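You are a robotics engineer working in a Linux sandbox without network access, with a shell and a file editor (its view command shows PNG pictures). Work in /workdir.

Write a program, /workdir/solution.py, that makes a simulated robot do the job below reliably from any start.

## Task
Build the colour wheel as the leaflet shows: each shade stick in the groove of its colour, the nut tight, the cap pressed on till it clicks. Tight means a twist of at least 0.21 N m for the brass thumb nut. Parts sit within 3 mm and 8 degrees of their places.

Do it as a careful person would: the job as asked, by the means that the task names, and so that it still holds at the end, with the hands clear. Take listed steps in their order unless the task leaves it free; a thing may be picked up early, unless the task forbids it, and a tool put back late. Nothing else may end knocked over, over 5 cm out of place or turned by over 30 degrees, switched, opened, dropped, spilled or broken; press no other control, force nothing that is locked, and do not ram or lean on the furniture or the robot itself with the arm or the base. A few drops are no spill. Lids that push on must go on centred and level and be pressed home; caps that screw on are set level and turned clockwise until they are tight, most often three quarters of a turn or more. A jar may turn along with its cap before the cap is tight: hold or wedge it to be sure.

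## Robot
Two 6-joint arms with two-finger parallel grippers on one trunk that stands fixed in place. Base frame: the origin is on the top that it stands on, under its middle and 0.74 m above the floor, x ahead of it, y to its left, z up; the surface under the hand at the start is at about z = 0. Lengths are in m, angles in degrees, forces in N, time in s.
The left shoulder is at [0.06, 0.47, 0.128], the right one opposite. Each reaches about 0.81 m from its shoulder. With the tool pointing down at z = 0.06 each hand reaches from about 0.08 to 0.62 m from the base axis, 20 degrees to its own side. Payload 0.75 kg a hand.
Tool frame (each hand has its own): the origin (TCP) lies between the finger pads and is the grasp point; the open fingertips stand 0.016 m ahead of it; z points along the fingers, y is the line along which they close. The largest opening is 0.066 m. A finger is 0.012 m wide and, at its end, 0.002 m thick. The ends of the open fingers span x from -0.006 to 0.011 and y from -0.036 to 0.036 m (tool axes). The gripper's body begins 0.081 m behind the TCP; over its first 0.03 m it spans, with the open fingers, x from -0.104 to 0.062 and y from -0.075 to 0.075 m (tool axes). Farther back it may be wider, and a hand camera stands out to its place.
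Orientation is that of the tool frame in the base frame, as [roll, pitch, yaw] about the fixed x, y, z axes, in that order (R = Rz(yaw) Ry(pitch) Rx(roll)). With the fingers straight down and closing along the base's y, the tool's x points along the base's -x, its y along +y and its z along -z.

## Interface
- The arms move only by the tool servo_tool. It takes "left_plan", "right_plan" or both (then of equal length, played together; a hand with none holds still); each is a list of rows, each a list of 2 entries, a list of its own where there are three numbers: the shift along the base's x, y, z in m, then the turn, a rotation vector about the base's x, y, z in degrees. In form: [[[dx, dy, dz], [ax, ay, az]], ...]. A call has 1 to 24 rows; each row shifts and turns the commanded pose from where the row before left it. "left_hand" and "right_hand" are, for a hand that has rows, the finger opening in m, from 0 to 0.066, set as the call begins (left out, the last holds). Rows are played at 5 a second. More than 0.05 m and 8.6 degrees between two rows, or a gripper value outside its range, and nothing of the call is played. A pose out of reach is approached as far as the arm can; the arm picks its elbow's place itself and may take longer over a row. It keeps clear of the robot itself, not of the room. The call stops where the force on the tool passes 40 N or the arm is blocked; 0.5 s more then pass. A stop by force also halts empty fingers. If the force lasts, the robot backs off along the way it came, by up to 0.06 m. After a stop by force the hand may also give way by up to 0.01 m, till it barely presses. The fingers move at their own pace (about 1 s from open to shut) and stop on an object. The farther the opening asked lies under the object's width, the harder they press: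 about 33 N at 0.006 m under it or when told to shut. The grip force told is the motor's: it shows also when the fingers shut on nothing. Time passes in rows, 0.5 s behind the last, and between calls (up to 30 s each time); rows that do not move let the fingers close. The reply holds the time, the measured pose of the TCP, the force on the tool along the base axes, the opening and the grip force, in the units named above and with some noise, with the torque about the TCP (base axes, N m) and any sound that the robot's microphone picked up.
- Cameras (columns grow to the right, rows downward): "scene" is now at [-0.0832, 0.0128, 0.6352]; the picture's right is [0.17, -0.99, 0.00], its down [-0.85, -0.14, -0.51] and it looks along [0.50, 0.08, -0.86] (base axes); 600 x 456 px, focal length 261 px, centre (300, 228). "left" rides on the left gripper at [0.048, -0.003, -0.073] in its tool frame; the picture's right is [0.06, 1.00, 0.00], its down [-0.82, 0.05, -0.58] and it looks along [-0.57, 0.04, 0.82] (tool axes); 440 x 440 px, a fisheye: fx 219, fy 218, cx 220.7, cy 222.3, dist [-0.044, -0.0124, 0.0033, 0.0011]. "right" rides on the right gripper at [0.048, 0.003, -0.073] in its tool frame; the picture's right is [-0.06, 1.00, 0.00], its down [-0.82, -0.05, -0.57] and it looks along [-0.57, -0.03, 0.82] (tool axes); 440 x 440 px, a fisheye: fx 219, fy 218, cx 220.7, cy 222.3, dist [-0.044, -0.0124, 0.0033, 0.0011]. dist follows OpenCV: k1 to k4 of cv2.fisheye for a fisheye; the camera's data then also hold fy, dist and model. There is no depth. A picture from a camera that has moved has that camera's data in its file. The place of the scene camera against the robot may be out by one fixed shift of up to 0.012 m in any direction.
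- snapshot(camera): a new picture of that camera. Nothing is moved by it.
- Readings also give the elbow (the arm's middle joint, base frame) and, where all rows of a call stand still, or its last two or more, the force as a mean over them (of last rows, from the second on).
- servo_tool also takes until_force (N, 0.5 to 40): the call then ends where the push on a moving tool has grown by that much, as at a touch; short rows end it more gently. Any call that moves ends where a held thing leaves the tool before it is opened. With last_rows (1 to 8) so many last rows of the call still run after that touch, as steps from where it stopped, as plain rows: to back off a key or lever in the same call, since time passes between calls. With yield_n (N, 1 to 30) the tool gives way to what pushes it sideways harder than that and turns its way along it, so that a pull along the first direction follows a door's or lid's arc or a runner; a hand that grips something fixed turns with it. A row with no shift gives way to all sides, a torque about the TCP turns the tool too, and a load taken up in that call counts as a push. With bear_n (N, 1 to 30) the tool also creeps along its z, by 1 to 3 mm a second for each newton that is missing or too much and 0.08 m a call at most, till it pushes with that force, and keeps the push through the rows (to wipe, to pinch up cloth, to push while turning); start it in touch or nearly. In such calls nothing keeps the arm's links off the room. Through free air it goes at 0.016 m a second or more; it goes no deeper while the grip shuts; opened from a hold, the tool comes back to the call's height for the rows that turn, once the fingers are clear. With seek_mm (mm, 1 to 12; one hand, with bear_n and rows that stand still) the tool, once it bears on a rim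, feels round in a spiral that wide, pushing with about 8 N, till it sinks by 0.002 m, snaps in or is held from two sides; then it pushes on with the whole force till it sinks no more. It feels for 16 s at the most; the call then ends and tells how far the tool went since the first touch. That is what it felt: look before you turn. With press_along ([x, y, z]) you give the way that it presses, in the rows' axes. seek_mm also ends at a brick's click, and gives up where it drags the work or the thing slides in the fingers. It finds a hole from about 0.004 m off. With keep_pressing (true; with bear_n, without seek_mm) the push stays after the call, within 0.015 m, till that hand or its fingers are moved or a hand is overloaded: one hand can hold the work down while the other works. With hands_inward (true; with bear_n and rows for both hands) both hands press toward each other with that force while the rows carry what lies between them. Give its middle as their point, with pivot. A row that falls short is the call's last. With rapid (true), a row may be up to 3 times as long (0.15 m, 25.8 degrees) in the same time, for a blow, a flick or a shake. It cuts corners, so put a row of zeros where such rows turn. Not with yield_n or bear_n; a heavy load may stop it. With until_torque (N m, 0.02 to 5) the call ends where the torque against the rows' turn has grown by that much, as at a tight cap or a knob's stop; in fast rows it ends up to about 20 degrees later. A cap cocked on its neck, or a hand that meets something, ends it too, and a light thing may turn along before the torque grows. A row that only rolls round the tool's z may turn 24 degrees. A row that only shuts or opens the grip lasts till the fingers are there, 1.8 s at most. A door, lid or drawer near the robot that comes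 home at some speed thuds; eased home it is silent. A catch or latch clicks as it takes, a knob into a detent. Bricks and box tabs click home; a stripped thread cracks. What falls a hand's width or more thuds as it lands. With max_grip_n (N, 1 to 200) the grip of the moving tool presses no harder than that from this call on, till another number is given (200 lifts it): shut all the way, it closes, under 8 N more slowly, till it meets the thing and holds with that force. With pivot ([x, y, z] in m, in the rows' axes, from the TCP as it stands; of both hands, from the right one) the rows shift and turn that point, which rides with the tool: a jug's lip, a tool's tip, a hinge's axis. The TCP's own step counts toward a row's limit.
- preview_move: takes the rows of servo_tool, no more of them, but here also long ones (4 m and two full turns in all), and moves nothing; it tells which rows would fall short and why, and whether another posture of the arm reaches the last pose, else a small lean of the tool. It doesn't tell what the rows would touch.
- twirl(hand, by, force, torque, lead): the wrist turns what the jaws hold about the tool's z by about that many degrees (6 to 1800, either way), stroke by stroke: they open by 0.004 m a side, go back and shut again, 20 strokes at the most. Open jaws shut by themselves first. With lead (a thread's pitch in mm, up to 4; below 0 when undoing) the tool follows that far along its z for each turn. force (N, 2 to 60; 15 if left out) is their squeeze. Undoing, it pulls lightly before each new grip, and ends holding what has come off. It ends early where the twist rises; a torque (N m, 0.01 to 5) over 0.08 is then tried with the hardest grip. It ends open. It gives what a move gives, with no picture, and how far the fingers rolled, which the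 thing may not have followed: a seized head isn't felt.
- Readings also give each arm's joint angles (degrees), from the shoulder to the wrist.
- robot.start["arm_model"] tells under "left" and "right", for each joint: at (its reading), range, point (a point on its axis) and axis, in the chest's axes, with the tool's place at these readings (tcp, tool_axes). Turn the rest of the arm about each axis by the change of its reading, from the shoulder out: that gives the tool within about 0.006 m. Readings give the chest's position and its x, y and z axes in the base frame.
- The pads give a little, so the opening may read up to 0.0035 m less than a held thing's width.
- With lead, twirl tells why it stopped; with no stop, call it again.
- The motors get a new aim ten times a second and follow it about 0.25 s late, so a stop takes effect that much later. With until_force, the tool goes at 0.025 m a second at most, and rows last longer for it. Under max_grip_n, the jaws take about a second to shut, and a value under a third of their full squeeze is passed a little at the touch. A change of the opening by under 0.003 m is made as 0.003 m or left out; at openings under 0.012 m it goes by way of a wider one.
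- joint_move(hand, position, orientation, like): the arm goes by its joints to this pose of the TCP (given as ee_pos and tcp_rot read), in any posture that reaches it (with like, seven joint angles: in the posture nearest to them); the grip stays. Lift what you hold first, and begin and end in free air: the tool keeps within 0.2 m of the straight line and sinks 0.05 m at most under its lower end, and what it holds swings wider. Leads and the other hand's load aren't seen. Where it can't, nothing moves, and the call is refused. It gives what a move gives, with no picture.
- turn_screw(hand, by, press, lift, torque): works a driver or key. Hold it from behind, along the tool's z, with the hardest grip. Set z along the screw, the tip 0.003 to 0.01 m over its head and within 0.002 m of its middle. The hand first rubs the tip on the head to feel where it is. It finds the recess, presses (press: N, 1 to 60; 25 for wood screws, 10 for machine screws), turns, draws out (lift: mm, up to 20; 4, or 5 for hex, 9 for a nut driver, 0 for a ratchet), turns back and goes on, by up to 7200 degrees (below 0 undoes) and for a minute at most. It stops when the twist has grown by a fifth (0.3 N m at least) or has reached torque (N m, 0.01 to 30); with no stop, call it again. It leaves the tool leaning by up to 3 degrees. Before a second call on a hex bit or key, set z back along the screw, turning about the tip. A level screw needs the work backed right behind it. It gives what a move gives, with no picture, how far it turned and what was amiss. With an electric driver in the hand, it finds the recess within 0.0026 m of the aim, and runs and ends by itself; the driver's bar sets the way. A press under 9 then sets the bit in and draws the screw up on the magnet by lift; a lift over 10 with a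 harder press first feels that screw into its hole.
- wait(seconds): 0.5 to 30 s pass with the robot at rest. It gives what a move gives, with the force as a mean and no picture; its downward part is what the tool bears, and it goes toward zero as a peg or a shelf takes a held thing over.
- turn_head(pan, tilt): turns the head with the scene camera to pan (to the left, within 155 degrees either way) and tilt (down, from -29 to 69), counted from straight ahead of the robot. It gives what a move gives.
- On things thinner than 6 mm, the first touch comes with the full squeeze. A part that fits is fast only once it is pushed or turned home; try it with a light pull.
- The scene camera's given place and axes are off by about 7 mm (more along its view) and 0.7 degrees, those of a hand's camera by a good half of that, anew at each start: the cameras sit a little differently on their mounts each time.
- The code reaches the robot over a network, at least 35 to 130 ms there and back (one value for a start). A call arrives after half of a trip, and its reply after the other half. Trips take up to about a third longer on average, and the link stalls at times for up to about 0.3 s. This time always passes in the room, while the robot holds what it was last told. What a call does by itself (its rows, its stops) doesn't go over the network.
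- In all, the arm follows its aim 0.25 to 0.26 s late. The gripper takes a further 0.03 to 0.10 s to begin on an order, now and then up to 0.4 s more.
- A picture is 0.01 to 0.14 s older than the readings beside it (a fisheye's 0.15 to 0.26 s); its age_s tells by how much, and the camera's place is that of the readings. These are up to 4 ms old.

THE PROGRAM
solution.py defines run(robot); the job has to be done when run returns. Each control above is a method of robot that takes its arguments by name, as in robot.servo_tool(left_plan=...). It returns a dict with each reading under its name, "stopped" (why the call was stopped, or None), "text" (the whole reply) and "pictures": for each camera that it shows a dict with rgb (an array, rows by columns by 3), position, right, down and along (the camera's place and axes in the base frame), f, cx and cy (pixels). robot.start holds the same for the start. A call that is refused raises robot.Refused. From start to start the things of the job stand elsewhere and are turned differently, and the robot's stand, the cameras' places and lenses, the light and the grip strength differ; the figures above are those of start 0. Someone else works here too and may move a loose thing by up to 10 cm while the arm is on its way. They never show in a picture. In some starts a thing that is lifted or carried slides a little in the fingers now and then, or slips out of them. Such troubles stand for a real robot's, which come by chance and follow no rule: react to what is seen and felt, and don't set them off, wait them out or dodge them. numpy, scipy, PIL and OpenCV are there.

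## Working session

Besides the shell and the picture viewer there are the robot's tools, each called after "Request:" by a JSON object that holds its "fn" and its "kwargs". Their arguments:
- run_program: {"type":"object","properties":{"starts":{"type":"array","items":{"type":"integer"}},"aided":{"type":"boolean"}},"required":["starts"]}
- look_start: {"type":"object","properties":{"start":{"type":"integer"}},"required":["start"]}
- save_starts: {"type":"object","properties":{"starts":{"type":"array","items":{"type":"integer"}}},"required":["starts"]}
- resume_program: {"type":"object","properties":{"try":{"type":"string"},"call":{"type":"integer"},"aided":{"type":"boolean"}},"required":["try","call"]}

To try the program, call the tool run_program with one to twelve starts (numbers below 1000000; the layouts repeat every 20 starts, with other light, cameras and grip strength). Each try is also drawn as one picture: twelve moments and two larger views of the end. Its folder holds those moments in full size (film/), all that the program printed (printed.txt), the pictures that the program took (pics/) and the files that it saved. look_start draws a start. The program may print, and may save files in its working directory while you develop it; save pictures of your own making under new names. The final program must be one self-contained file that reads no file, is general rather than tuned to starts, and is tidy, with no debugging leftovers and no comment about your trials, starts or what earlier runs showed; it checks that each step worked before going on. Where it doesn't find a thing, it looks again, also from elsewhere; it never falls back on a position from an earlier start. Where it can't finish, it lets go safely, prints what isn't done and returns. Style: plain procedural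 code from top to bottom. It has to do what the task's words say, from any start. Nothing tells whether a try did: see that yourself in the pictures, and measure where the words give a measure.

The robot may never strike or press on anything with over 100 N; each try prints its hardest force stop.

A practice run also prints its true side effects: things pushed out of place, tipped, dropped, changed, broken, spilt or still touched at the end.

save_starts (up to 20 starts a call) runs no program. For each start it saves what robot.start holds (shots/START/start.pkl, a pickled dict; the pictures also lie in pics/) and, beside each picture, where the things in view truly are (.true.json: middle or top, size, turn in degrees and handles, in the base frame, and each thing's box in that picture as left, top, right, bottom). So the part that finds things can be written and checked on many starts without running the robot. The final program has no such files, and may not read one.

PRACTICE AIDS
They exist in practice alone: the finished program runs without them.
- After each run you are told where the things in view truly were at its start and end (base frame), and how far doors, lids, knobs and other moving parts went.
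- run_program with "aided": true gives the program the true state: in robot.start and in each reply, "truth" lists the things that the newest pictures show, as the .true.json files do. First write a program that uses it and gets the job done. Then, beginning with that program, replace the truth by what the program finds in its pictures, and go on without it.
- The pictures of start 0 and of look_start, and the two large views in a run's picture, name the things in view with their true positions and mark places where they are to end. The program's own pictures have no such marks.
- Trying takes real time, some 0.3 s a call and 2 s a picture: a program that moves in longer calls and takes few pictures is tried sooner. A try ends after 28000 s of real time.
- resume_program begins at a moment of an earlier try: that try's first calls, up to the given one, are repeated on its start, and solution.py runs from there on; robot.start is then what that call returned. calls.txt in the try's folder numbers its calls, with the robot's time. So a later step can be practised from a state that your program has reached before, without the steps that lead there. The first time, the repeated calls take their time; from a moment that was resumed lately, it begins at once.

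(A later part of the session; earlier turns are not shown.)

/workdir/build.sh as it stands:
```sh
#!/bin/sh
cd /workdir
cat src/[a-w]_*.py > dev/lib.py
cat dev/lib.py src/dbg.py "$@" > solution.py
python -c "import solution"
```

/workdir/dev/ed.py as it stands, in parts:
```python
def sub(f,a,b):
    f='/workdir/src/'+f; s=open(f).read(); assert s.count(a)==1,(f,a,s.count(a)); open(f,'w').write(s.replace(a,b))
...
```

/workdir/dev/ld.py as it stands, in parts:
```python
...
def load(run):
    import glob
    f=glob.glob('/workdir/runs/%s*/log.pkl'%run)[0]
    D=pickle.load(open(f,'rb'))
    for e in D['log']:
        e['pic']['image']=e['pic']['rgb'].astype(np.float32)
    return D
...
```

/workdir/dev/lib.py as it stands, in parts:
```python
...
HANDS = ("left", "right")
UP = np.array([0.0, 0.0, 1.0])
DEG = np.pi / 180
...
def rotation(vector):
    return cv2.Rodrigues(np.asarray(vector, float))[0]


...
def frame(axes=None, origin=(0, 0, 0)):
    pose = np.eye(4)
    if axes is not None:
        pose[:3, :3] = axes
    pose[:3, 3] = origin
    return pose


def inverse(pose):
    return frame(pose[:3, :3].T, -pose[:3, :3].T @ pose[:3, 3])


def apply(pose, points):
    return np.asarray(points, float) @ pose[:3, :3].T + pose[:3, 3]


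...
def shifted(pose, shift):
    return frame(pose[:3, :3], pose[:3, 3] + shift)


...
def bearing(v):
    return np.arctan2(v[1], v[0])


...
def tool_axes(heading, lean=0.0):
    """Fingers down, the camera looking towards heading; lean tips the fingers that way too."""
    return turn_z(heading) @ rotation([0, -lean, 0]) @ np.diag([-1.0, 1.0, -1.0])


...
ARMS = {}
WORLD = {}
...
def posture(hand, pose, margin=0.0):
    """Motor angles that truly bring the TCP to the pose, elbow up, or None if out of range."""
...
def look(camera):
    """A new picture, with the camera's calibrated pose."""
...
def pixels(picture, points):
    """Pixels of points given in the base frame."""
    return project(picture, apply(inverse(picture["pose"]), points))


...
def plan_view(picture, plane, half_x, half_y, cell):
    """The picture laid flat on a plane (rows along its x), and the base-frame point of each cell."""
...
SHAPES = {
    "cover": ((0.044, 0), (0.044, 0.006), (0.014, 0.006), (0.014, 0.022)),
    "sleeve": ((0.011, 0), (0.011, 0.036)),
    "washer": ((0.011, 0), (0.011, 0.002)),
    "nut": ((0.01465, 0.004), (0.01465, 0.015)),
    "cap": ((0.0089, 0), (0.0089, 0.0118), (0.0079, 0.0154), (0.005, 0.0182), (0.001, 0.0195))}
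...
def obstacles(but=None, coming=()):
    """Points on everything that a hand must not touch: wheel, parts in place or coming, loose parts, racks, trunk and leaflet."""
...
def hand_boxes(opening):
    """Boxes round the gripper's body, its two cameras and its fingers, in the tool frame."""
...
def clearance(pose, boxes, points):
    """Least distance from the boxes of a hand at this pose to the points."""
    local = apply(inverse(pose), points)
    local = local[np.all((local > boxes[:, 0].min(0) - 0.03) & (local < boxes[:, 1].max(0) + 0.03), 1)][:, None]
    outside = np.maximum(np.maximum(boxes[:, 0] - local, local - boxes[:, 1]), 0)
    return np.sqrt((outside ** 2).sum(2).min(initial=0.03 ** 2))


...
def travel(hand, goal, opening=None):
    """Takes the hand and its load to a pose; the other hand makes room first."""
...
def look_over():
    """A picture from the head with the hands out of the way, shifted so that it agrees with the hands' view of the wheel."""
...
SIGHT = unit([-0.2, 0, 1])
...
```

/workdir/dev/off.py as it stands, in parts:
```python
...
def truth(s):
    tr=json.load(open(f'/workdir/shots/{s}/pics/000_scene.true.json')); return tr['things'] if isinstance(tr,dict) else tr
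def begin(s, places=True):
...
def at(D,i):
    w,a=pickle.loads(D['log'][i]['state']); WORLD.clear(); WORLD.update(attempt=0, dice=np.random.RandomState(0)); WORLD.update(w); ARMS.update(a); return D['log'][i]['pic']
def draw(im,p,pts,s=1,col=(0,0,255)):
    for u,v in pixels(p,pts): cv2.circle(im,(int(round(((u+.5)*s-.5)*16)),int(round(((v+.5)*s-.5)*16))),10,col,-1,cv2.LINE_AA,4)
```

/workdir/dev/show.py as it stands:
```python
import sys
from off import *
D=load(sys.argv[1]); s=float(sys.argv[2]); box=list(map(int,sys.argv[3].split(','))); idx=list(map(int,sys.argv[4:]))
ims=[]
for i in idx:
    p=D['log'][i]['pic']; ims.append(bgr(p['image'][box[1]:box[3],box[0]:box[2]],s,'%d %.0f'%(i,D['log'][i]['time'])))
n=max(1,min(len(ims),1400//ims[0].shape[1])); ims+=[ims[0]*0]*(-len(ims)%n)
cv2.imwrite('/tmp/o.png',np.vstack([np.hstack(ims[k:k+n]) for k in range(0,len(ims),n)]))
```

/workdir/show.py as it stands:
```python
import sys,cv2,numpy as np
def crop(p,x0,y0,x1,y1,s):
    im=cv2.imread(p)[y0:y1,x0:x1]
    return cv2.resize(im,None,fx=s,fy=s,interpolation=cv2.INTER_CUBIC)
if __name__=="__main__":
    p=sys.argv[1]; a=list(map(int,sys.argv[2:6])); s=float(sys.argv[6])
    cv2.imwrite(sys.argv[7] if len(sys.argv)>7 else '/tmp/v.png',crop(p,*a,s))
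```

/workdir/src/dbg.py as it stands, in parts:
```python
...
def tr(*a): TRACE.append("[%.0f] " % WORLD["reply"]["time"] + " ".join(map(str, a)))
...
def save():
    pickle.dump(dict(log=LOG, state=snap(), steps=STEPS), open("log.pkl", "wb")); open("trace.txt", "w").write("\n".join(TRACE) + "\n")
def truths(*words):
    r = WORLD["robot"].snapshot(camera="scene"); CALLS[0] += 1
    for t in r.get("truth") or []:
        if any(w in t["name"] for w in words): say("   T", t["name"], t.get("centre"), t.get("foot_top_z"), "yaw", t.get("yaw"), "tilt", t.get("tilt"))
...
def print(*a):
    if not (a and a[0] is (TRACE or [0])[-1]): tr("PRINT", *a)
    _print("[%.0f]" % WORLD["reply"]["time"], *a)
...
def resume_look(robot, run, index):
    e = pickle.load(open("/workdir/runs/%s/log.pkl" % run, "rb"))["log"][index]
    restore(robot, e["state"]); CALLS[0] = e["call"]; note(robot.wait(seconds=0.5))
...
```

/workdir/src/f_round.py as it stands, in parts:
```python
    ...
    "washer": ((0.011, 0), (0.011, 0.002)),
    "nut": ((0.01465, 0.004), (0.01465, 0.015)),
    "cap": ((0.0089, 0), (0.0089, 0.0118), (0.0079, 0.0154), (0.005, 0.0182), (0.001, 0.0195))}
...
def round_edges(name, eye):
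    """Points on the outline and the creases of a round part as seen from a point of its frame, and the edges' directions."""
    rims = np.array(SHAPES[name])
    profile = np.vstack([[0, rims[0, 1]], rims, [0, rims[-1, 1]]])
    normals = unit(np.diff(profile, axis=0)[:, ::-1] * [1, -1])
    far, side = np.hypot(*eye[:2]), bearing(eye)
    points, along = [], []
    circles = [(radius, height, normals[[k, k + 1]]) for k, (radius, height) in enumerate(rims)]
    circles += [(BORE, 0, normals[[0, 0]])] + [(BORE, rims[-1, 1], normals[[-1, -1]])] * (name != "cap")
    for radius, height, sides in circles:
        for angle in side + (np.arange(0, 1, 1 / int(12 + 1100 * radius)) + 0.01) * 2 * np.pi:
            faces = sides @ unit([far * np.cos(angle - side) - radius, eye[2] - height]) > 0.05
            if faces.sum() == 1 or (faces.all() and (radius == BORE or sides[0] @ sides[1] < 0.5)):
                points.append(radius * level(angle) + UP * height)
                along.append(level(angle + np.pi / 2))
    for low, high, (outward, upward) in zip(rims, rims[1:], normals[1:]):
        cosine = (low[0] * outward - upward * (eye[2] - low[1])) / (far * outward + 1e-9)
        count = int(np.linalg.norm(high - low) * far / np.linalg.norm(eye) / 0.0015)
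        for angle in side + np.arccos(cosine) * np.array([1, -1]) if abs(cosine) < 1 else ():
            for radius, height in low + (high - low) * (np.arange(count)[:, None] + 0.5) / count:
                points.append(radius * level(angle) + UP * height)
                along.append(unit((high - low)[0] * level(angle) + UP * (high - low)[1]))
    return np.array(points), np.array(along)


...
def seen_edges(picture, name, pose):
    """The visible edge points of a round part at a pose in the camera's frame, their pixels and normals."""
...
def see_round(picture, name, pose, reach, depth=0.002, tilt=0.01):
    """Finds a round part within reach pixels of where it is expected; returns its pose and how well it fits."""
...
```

View /tmp/o.png

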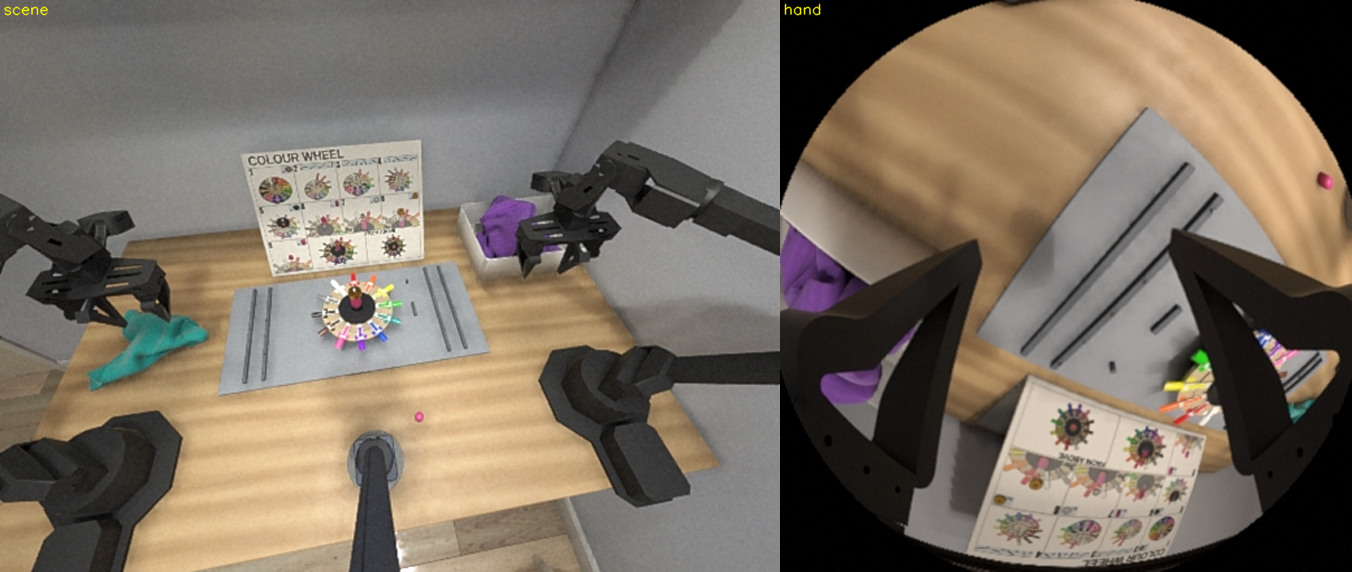

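```bash
cd /workdir/dev && cat > /tmp/a.py <<'E'
import sys; sys.path.insert(0,'/workdir/dev')
from off import *
ims=[]
for s in range(20):
    p,P=begin(s)
    oth=[(t['name'],t['centre'],t.get('size')) for t in truth(s) if not (t['name'].endswith('stick') or t['name'].split()[-1] in SHAPES or 'stand' in t['name'])]
    print(s, WORLD['mat'][:2,3].round(3), round(bearing(WORLD['mat'][:3,0])/DEG), oth)
    flat,pts=plan_view(p, WORLD['mat'],0.36,0.66,0.004)
    ims.append(bgr(flat[::-1,::-1],1,str(s)))
cv2.imwrite('/tmp/o.png',np.vstack([np.hstack(ims[k:k+4]) for k in range(0,20,4)]))
E
python /tmp/a.py
```

```text
0 [0.32 0.01] -1 []
1 [0.36 0.01] 0 []
2 [0.36 0.01] 0 []
3 [0.27 0.01] 0 []
4 [0.32 0.01] 0 []
5 [ 0.36 -0.04] 0 []
6 [ 0.27 -0.04] 0 []
7 [0.32 0.01] 0 []
8 [0.32 0.01] 0 []
9 [ 0.36 -0.04] 0 []
10 [ 0.36 -0.04] 0 []
11 [0.32 0.01] 0 []
12 [0.37 0.02] 0 []
13 [0.27 0.01] -1 []
14 [0.32 0.01] 0 []
15 [0.32 0.01] 0 []
16 [0.27 0.01] 0 []
17 [0.32 0.01] 1 []
18 [ 0.36 -0.04] 0 []
19 [ 0.27 -0.04] 0 []
```

View /tmp/o.png

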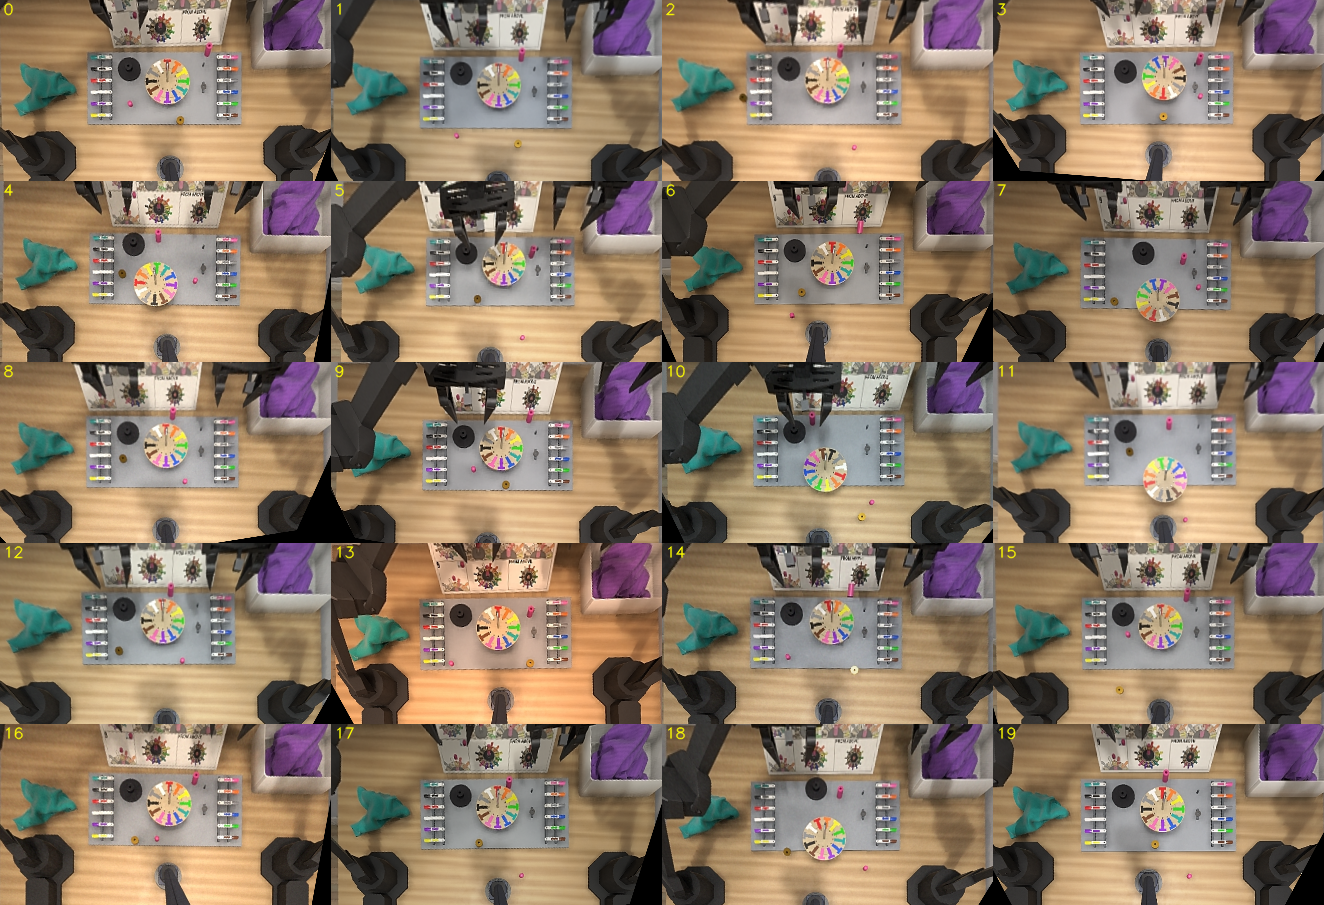

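```bash
cd /workdir && cp -r src /tmp/src_041 && cat dev/ed.py && python - <<'E'
import sys; sys.path.insert(0,'/workdir/dev')
from ed import *
sub('f_round.py','''    "nut": ((0.01465, 0.004), (0.01465, 0.015)),''','''    "nut": ((0.0075, 0), (0.0075, 0.004), (0.01465, 0.004), (0.01465, 0.015)),''')
sub('f_round.py','''    return np.array(points), np.array(along)
''','''    points = np.array(points)
    share = (rims[:, 1] - points[:, 2:]) / (eye[2] - points[:, 2:])
    crossing = np.linalg.norm(points[:, None, :2] + share[..., None] * (eye - points)[:, None, :2], axis=2)
    shown = ~((share > 0.001) & (crossing < rims[:, 0] - 0.0003)).any(1)
    return points[shown], np.array(along)[shown]
''')
E
./build.sh; cd dev; cat > /tmp/a.py <<'E'
import sys; sys.path.insert(0,'/workdir/dev')
from off import *
D=load('041_start117')
ims=[]
for i,xyz in ((149,(183,118.8)),(150,(183,118.8)),(151,(182.7,119.1)),(158,(205.5,28.6)),(159,(204.7,28.1)),(160,(204.8,28))):
    p=at(D,i)
    T0=frame(rotation([np.pi,0,0]),np.r_[xyz,23]/1e3)
    T,s=see_round(p,'nut',T0,20); U,u=see_round(p,'nut',frame(None,np.r_[xyz,8]/1e3),20)
    print(i,(T[:3,3]*1e3).round(1),round(s,2),(U[:3,3]*1e3).round(1),round(u,2))
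    c=pixels(p,T[:3,3]).astype(int); im=bgr(p['image'],6)
    pts,_,_=seen_edges(p,'nut',inverse(p['pose'])@T); draw(im,p,apply(T,pts),6)
    ims.append(im[(c[1]-38)*6:(c[1]+38)*6,(c[0]-38)*6:(c[0]+38)*6])
cv2.imwrite('/tmp/o.png',np.vstack([np.hstack(ims[:3]),np.hstack(ims[3:])]))
E
python /tmp/a.py
```

```text
def sub(f,a,b):
    f='/workdir/src/'+f; s=open(f).read(); assert s.count(a)==1,(f,a,s.count(a)); open(f,'w').write(s.replace(a,b))
def swap(f,start,end,new):
    f='/workdir/src/'+f; s=open(f).read(); a=s.index(start); b=s.index(end,a+1) if end else len(s); open(f,'w').write(s[:a]+new+s[b:])
149 [182.9 118.7  24.4] 0.69 [183.  118.8   5.7] 0.65
150 [183.1 119.2  25. ] 0.64 [183.1 119.2   6.2] 0.59
151 [182.6 119.1  24. ] 0.6 [182.7 119.1   5. ] 0.68
158 [205.4  28.6  25.3] 0.67 [205.5  28.6   7.1] 0.74
159 [204.6  28.2  23.9] 0.56 [204.7  28.1   5.8] 0.82
160 [204.6  28.   23.3] 0.61 [204.8  28.    5.2] 0.73
```

View /tmp/o.png

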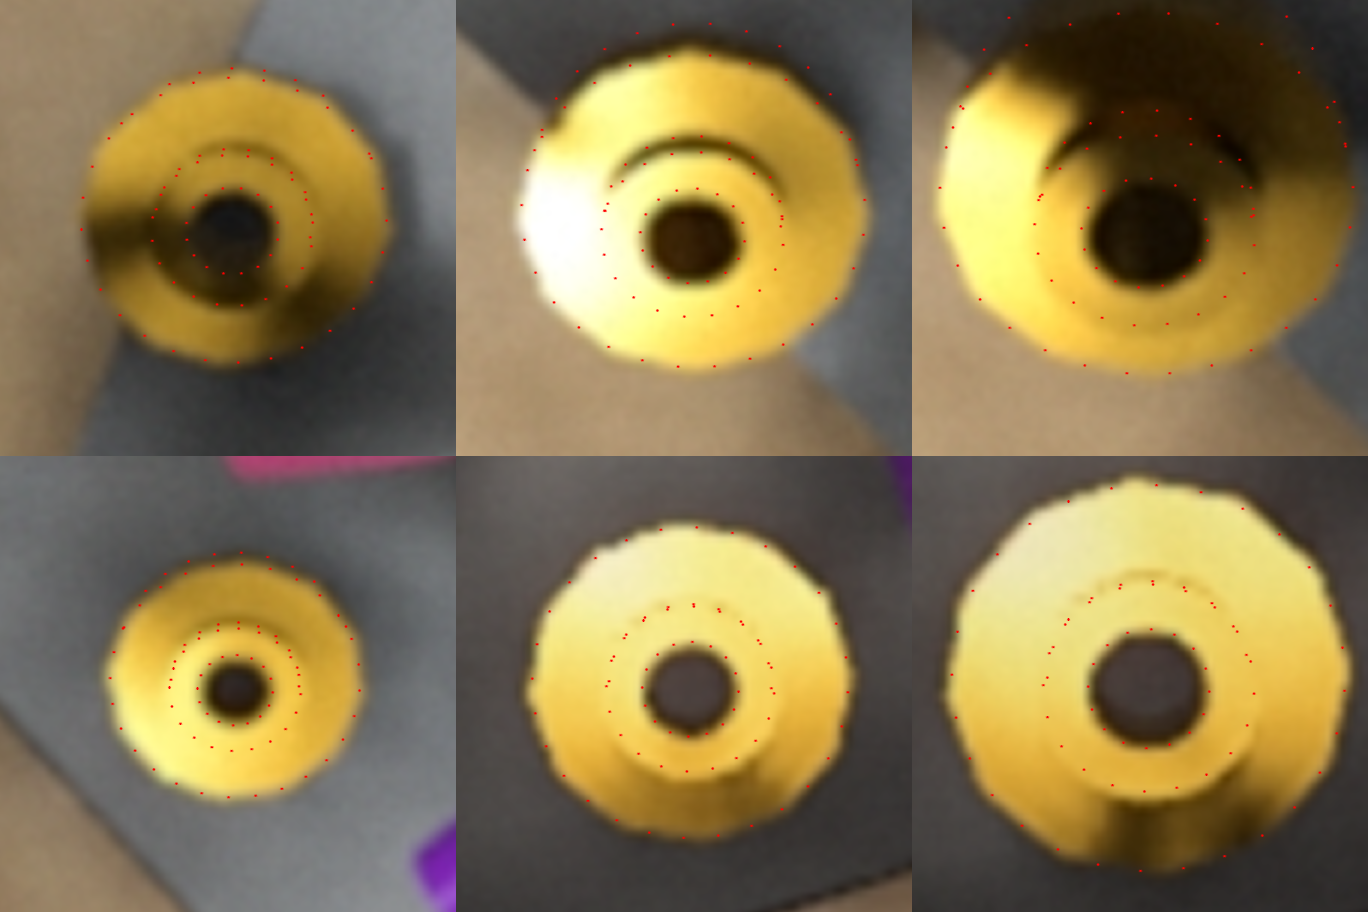

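```bash
cd /workdir && cat > src/x8.py <<'E'
def run(robot):
    try:
        resume_look(robot, "041_start117", 149)
        point = np.array([0.183, 0.119, 0.014]); points = obstacles()
        for hand in HANDS:
            for lean, turn in ((45, 0), (40, 50), (40, -50), (30, 0), (30, 90), (15, -90), (-25, 0), (-35, 150)):
                axes = tool_axes(bearing(point - ARMS[hand]["shoulder"]) + turn * DEG, lean * DEG)
                for distance in (0.115, 0.13, 0.16):
                    view = frame(axes, point - axes @ (distance * SIGHT + ARMS[hand]["mount"][:3, 3]))
                    if posture(hand, shifted(view, UP * 0.02), 3 * DEG) is not None and clearance(view, hand_boxes(0.066), points) > 0.018 and view[2, 3] > 0.04 and apply(view, [0.062, 0, -0.074])[2] > 0.03:
                        try:
                            travel(hand, view, 0.066); look(hand); tr("VIEW", hand, lean, turn, distance)
                        except Trouble as t: tr(t)
                        break
    except Exception:
        traceback.print_exc()
    tr("END"); save()
E
./build.sh src/x8.py
```

```text
(no output)
```

Request:
{"fn": "resume_program", "kwargs": {"try": "041_start117", "call": 574}}

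```text
start 117: the program ran to its end; ended at 833 s after 39 calls; force stops 0; side effects: none; picture: runs/043_start117/film.png
truly, at the start (base frame, m): wheel stand middle [0.317, 0.002, 0.071], turned -89.0 degrees; red shade stick middle [0.337, 0.254, 0.019], turned 91.0 degrees; orange shade stick middle [0.386, -0.225, 0.019], turned -89.0 degrees; yellow shade stick middle [0.205, 0.252, 0.019], turned 91.0 degrees; green shade stick middle [0.254, -0.226, 0.019], turned -89.0 degrees; teal shade stick middle [0.425, 0.255, 0.019], turned 91.0 degrees; blue shade stick middle [0.298, -0.226, 0.019], turned -89.0 degrees; purple shade stick middle [0.249, 0.253, 0.019], turned 91.0 degrees; pink shade stick middle [0.43, -0.224, 0.019], turned -89.0 degrees; brown shade stick middle [0.21, -0.227, 0.019], turned -89.0 degrees; black shade stick middle [0.381, 0.254, 0.019], turned 91.0 degrees; grey shade stick middle [0.342, -0.225, 0.019], turned -89.0 degrees; white shade stick middle [0.293, 0.253, 0.019], turned 91.0 degrees; black wheel cover middle [0.386, 0.15, 0.019], turned -89.0 degrees; pink grip sleeve middle [0.425, -0.043, 0.026], turned -97.0 degrees; wide washer middle [0.319, -0.136, 0.017], turned -89.0 degrees
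truly, at the end (base frame, m): wheel stand middle [0.317, 0.002, 0.071], turned -89.0 degrees; red shade stick middle [0.384, 0.003, 0.048], turned 2.0 degrees; orange shade stick middle [0.375, -0.03, 0.048], turned -30.0 degrees; yellow shade stick middle [0.351, -0.055, 0.048], turned -59.0 degrees; green shade stick middle [0.317, -0.064, 0.048], turned -91.0 degrees; blue shade stick middle [0.26, -0.032, 0.048], turned -149.0 degrees; purple shade stick middle [0.251, 0.002, 0.048], turned -179.0 degrees; pink shade stick middle [0.259, 0.035, 0.048], turned 151.0 degrees; brown shade stick middle [0.283, 0.059, 0.048], turned 121.0 degrees; black shade stick middle [0.317, 0.069, 0.048], turned 91.0 degrees; grey shade stick middle [0.349, 0.06, 0.048], turned 61.0 degrees; white shade stick middle [0.374, 0.036, 0.048], turned 31.0 degrees; black wheel cover middle [0.317, 0.002, 0.06], turned 2.0 degrees; pink grip sleeve middle [0.317, 0.003, 0.088], turned -37.0 degrees; wide washer middle [0.317, 0.002, 0.107], turned -25.0 degrees; brass thumb nut middle [0.236, 0.341, 0.008], turned 19.0 degrees
```

```bash
cd /workdir/dev && cut -c1-170 ../runs/043_start117/trace.txt; python show.py 043_start117 1.0 50,20,390,360 $(seq 0 11)
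```

```text
[773]   travel left [171.3 124.2  65.5] [-180.    40.   159.4] err [0.4 0.3 0.3] [ 0.2 -0.2  0.1] F [ 0.7 -1.7  5.1]
[773] look 0 left call 578
[773] VIEW left 40 50 0.115
[781]   travel left [190.2 129.6  65.5] [180.   40.   59.4] err [-1.7 -0.2 -0.4] [-0.1  0.4  0.2] F [ 2.5 -0.9  4.8]
[781] look 1 left call 582
[781] VIEW left 40 -50 0.115
[786]   travel left [182.5 122.7  67. ] [180.   30.  109.4] err [ 1.2  0.2 -0. ] [-0.  -0.3 -0.2] F [ 1.5 -0.5  5.5]
[786] look 2 left call 586
[786] VIEW left 30 0 0.115
[792]   travel left [179.3 118.5  67. ] [-180.    30.  -160.6] err [ 0.1  0.5 -0.9] [ 0.2 -0.   0. ] F [ 0.1 -1.9  5.1]
[792] look 3 left call 590
[792] VIEW left 30 90 0.115
[801]   travel left [173.6 114.9  66.1] [180.   15.   19.4] err [-1.   0.2 -0.4] [0.1 0.3 0. ] F [ 0.6 -2.1  5.3]
[801] look 4 left call 595
[801] VIEW left 15 -90 0.115
[807]   travel left [198.6  76.9  62. ] [180.  -25.  109.4] err [-0.8  0.5 -0.9] [ 0.4  0.2 -0. ] F [ 0.1 -3.9  3.8]
[807] look 5 left call 599
[807] VIEW left -25 0 0.13
[816]   travel left [192.  170.7  53.4] [-180.   -35.  -100.6] err [-0.8 -0.3 -0.9] [-0.2  0.4  0. ] F [ 2.6 -1.   4.6]
[816] look 6 left call 604
[816] VIEW left -35 150 0.13
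[822]   travel left [240. 340. 230.] [180.   0. 180.] err [ 0.8  0.  -0.6] [-0.1  0.1  0.1] F [ 1.4  0.2 -6.2]
[828]   travel right [190.4 110.7  60.8] [180.   40.  -51.8] err [-0.7  0.6  0.8] [ 0.2  0.2 -0. ] F [2.1 2.8 4.5]
[828] look 7 right call 609
[828] VIEW right 40 50 0.115
[833]   travel right [183.1 116.2  62. ] [-180.    30.  -101.8] err [-0.1  0.2  0.1] [ 0.4  0.2 -0.2] F [1.1 3.9 4.6]
[833] look 8 right call 613
[833] VIEW right 30 0 0.115
[833] ENDTraceback (most recent call last):
  File "/workdir/dev/show.py", line 6, in <module>
    p=D['log'][i]['pic']; ims.append(bgr(p['image'][box[1]:box[3],box[0]:box[2]],s,'%d %.0f'%(i,D['log'][i]['time'])))
      ~~~~~~~~^^^
IndexError: list index out of range
```

View /tmp/o.png

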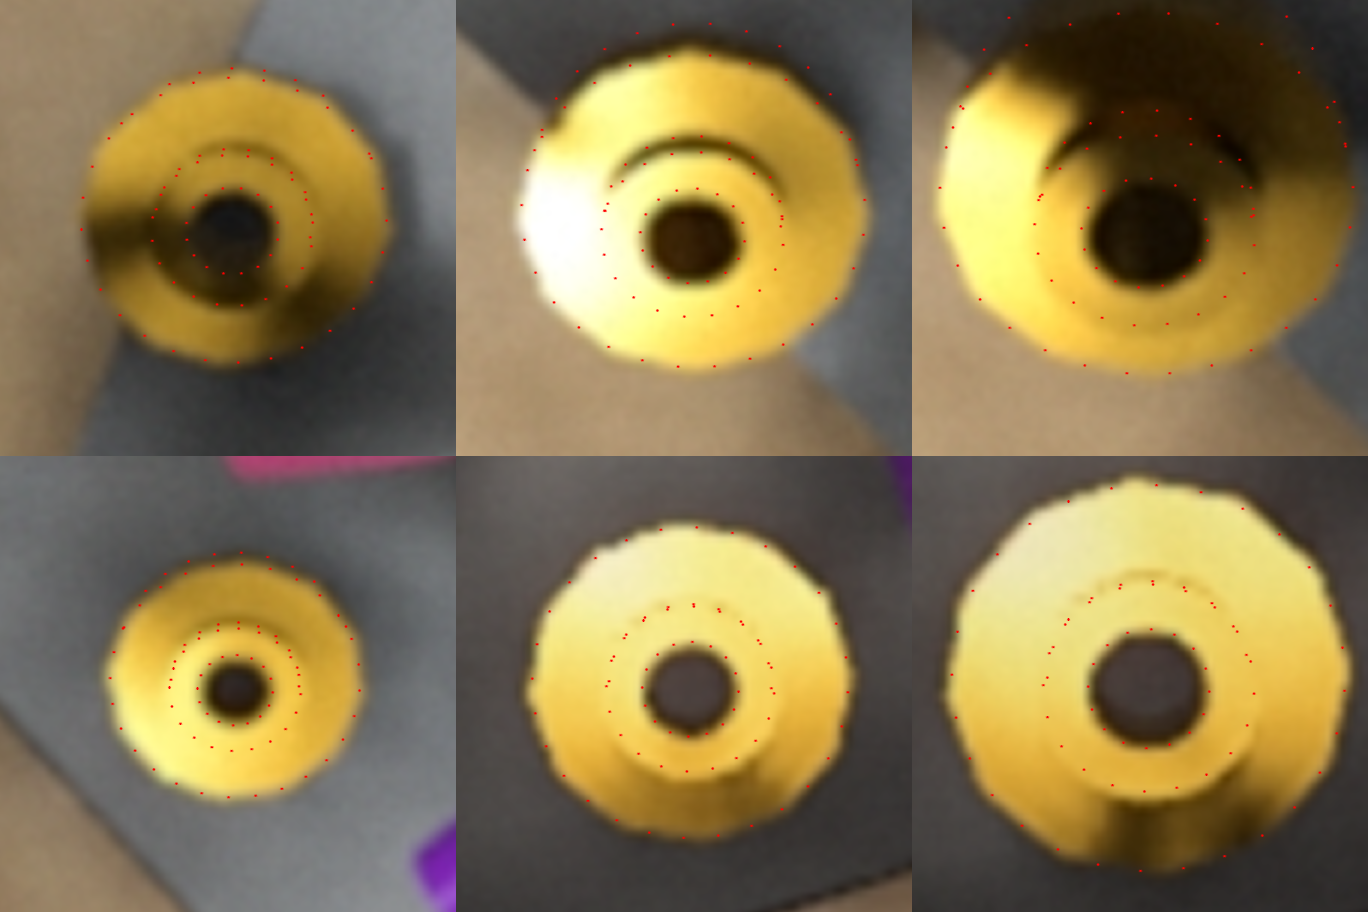

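```bash
cd /workdir/dev && python show.py 043_start117 1.3 50,20,390,360 $(seq 0 8)
```

```text
(no output)
```

View /tmp/o.png

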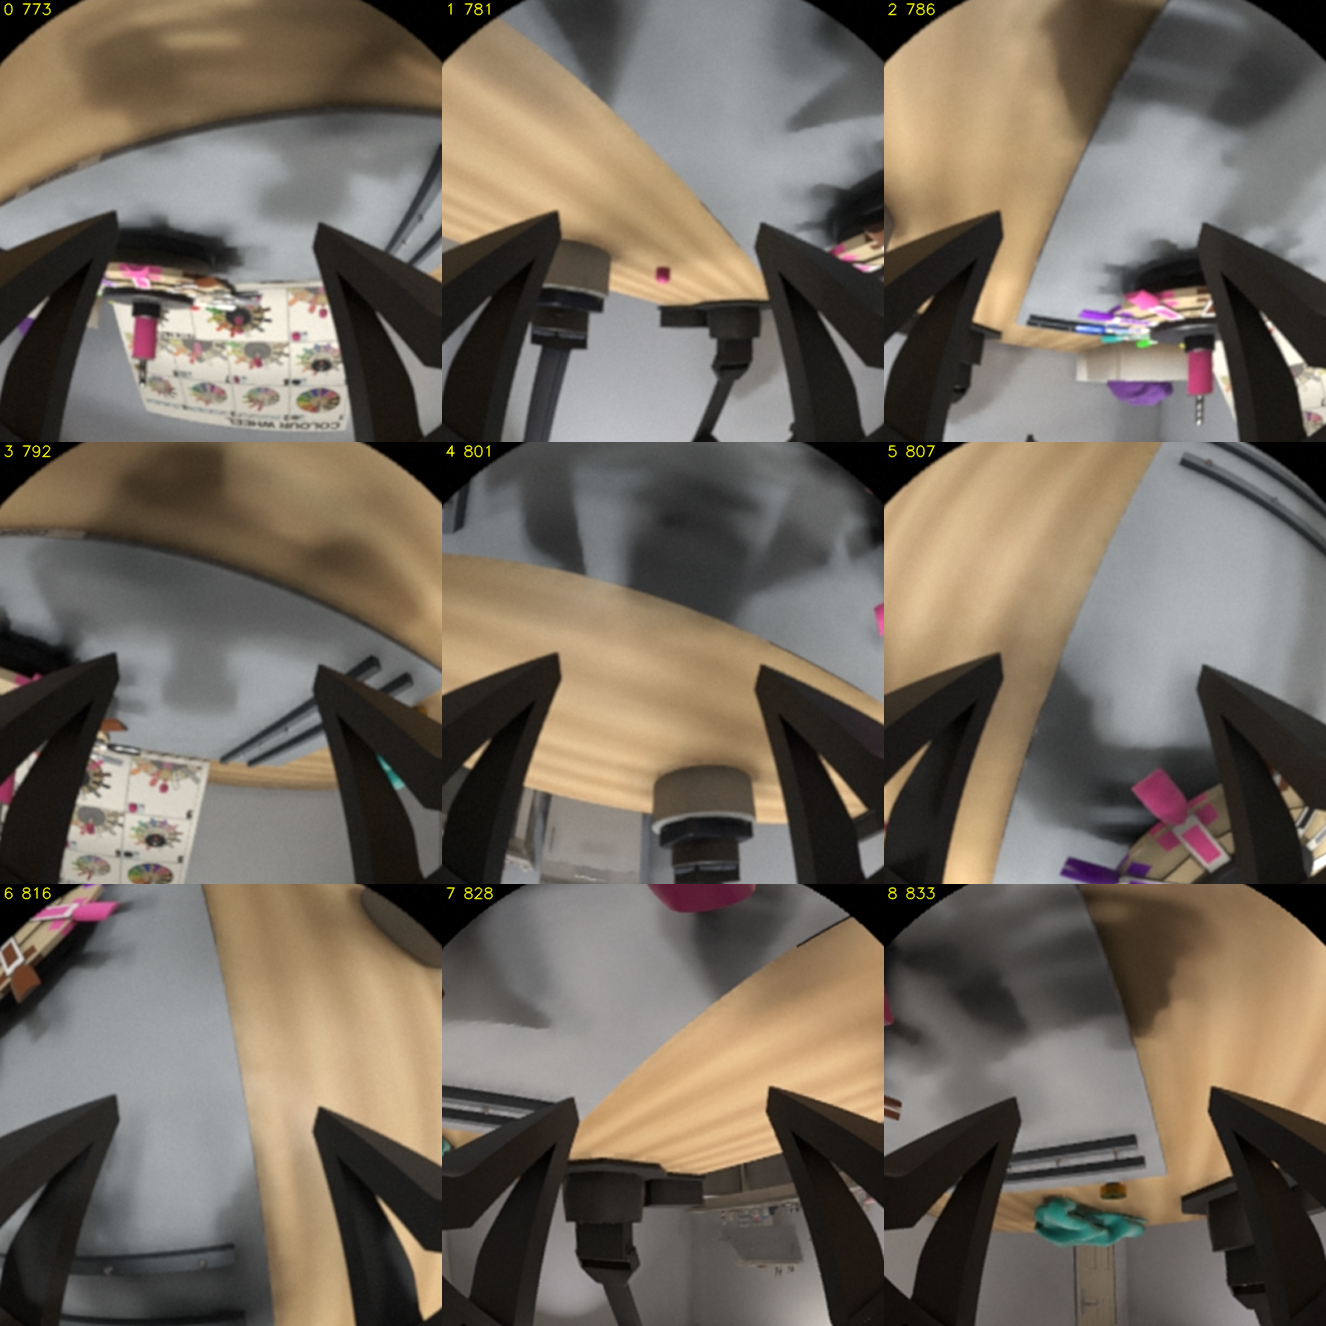

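```bash
cd /workdir && cat > src/x8.py <<'E'
def run(robot):
    try:
        resume_look(robot, "041_start117", 149)
        truths("nut"); look_over(); truths("nut")
        point = np.array([0.236, 0.341, 0.008]); points = obstacles()
        for hand in HANDS[:1]:
            for lean, turn in ((0, 0), (30, 0), (30, 90), (15, -90), (30, -90), (30, 150), (-25, 0), (-35, 150), (-35, 60), (-35, -60)):
                axes = tool_axes(bearing(point - ARMS[hand]["shoulder"]) + turn * DEG, lean * DEG)
                for distance in (0.13, 0.16):
                    view = frame(axes, point - axes @ (distance * SIGHT + ARMS[hand]["mount"][:3, 3]))
                    if posture(hand, shifted(view, UP * 0.02), 3 * DEG) is not None and clearance(view, hand_boxes(0.066), points) > 0.018 and view[2, 3] > 0.04 and apply(view, [0.062, 0, -0.074])[2] > 0.05:
                        try:
                            travel(hand, view, 0.066); look(hand); tr("VIEW", hand, lean, turn, distance)
                        except Trouble as t: tr(t)
                        break
    except Exception:
        traceback.print_exc()
    tr("END"); save()
E
./build.sh src/x8.py
```

```text
(no output)
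```

Request:
{"fn": "resume_program", "kwargs": {"try": "041_start117", "call": 574, "aided": true}}

```text
start 117: the program ran to its end; ended at 820 s after 34 calls; force stops 0; side effects: none; picture: runs/044_start117/film.png
truly, at the start (base frame, m): wheel stand middle [0.317, 0.002, 0.071], turned -89.0 degrees; red shade stick middle [0.337, 0.254, 0.019], turned 91.0 degrees; orange shade stick middle [0.386, -0.225, 0.019], turned -89.0 degrees; yellow shade stick middle [0.205, 0.252, 0.019], turned 91.0 degrees; green shade stick middle [0.254, -0.226, 0.019], turned -89.0 degrees; teal shade stick middle [0.425, 0.255, 0.019], turned 91.0 degrees; blue shade stick middle [0.298, -0.226, 0.019], turned -89.0 degrees; purple shade stick middle [0.249, 0.253, 0.019], turned 91.0 degrees; pink shade stick middle [0.43, -0.224, 0.019], turned -89.0 degrees; brown shade stick middle [0.21, -0.227, 0.019], turned -89.0 degrees; black shade stick middle [0.381, 0.254, 0.019], turned 91.0 degrees; grey shade stick middle [0.342, -0.225, 0.019], turned -89.0 degrees; white shade stick middle [0.293, 0.253, 0.019], turned 91.0 degrees; black wheel cover middle [0.386, 0.15, 0.019], turned -89.0 degrees; pink grip sleeve middle [0.425, -0.043, 0.026], turned -97.0 degrees; wide washer middle [0.319, -0.136, 0.017], turned -89.0 degrees
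truly, at the end (base frame, m): wheel stand middle [0.317, 0.002, 0.071], turned -89.0 degrees; red shade stick middle [0.384, 0.003, 0.048], turned 2.0 degrees; orange shade stick middle [0.375, -0.03, 0.048], turned -30.0 degrees; yellow shade stick middle [0.351, -0.055, 0.048], turned -59.0 degrees; green shade stick middle [0.317, -0.064, 0.048], turned -91.0 degrees; teal shade stick middle [0.285, -0.056, 0.048], turned -118.0 degrees; blue shade stick middle [0.26, -0.032, 0.048], turned -149.0 degrees; purple shade stick middle [0.251, 0.002, 0.048], turned -179.0 degrees; pink shade stick middle [0.259, 0.035, 0.048], turned 151.0 degrees; brown shade stick middle [0.283, 0.059, 0.048], turned 121.0 degrees; black shade stick middle [0.317, 0.069, 0.048], turned 91.0 degrees; grey shade stick middle [0.349, 0.06, 0.048], turned 61.0 degrees; white shade stick middle [0.374, 0.036, 0.048], turned 31.0 degrees; black wheel cover middle [0.317, 0.002, 0.06], turned 2.0 degrees; pink grip sleeve middle [0.317, 0.003, 0.088], turned -37.0 degrees; wide washer middle [0.317, 0.002, 0.107], turned -25.0 degrees
```

```bash
cd /workdir/dev && cut -c1-170 ../runs/044_start117/trace.txt | grep -v travel; n=$(grep -c "look" ../runs/044_start117/trace.txt); python show.py 044_start117 1.0 50,20,390,360 $(seq 0 $((n-1)))
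```

```text
[772] look 0 scene call 578
[776] look 1 left call 582
[776] VIEW left 0 0 0.13
[782] look 2 left call 586
[782] VIEW left 30 90 0.13
[790] look 3 left call 590
[790] VIEW left 15 -90 0.13
[792] look 4 left call 592
[792] VIEW left 30 -90 0.13
[802] look 5 left call 597
[802] VIEW left 30 150 0.13
[809] look 6 left call 600
[809] VIEW left -25 0 0.13
[814] look 7 left call 604
[814] VIEW left -35 60 0.13
[820] look 8 left call 608
[820] VIEW left -35 -60 0.13
[820] END
```

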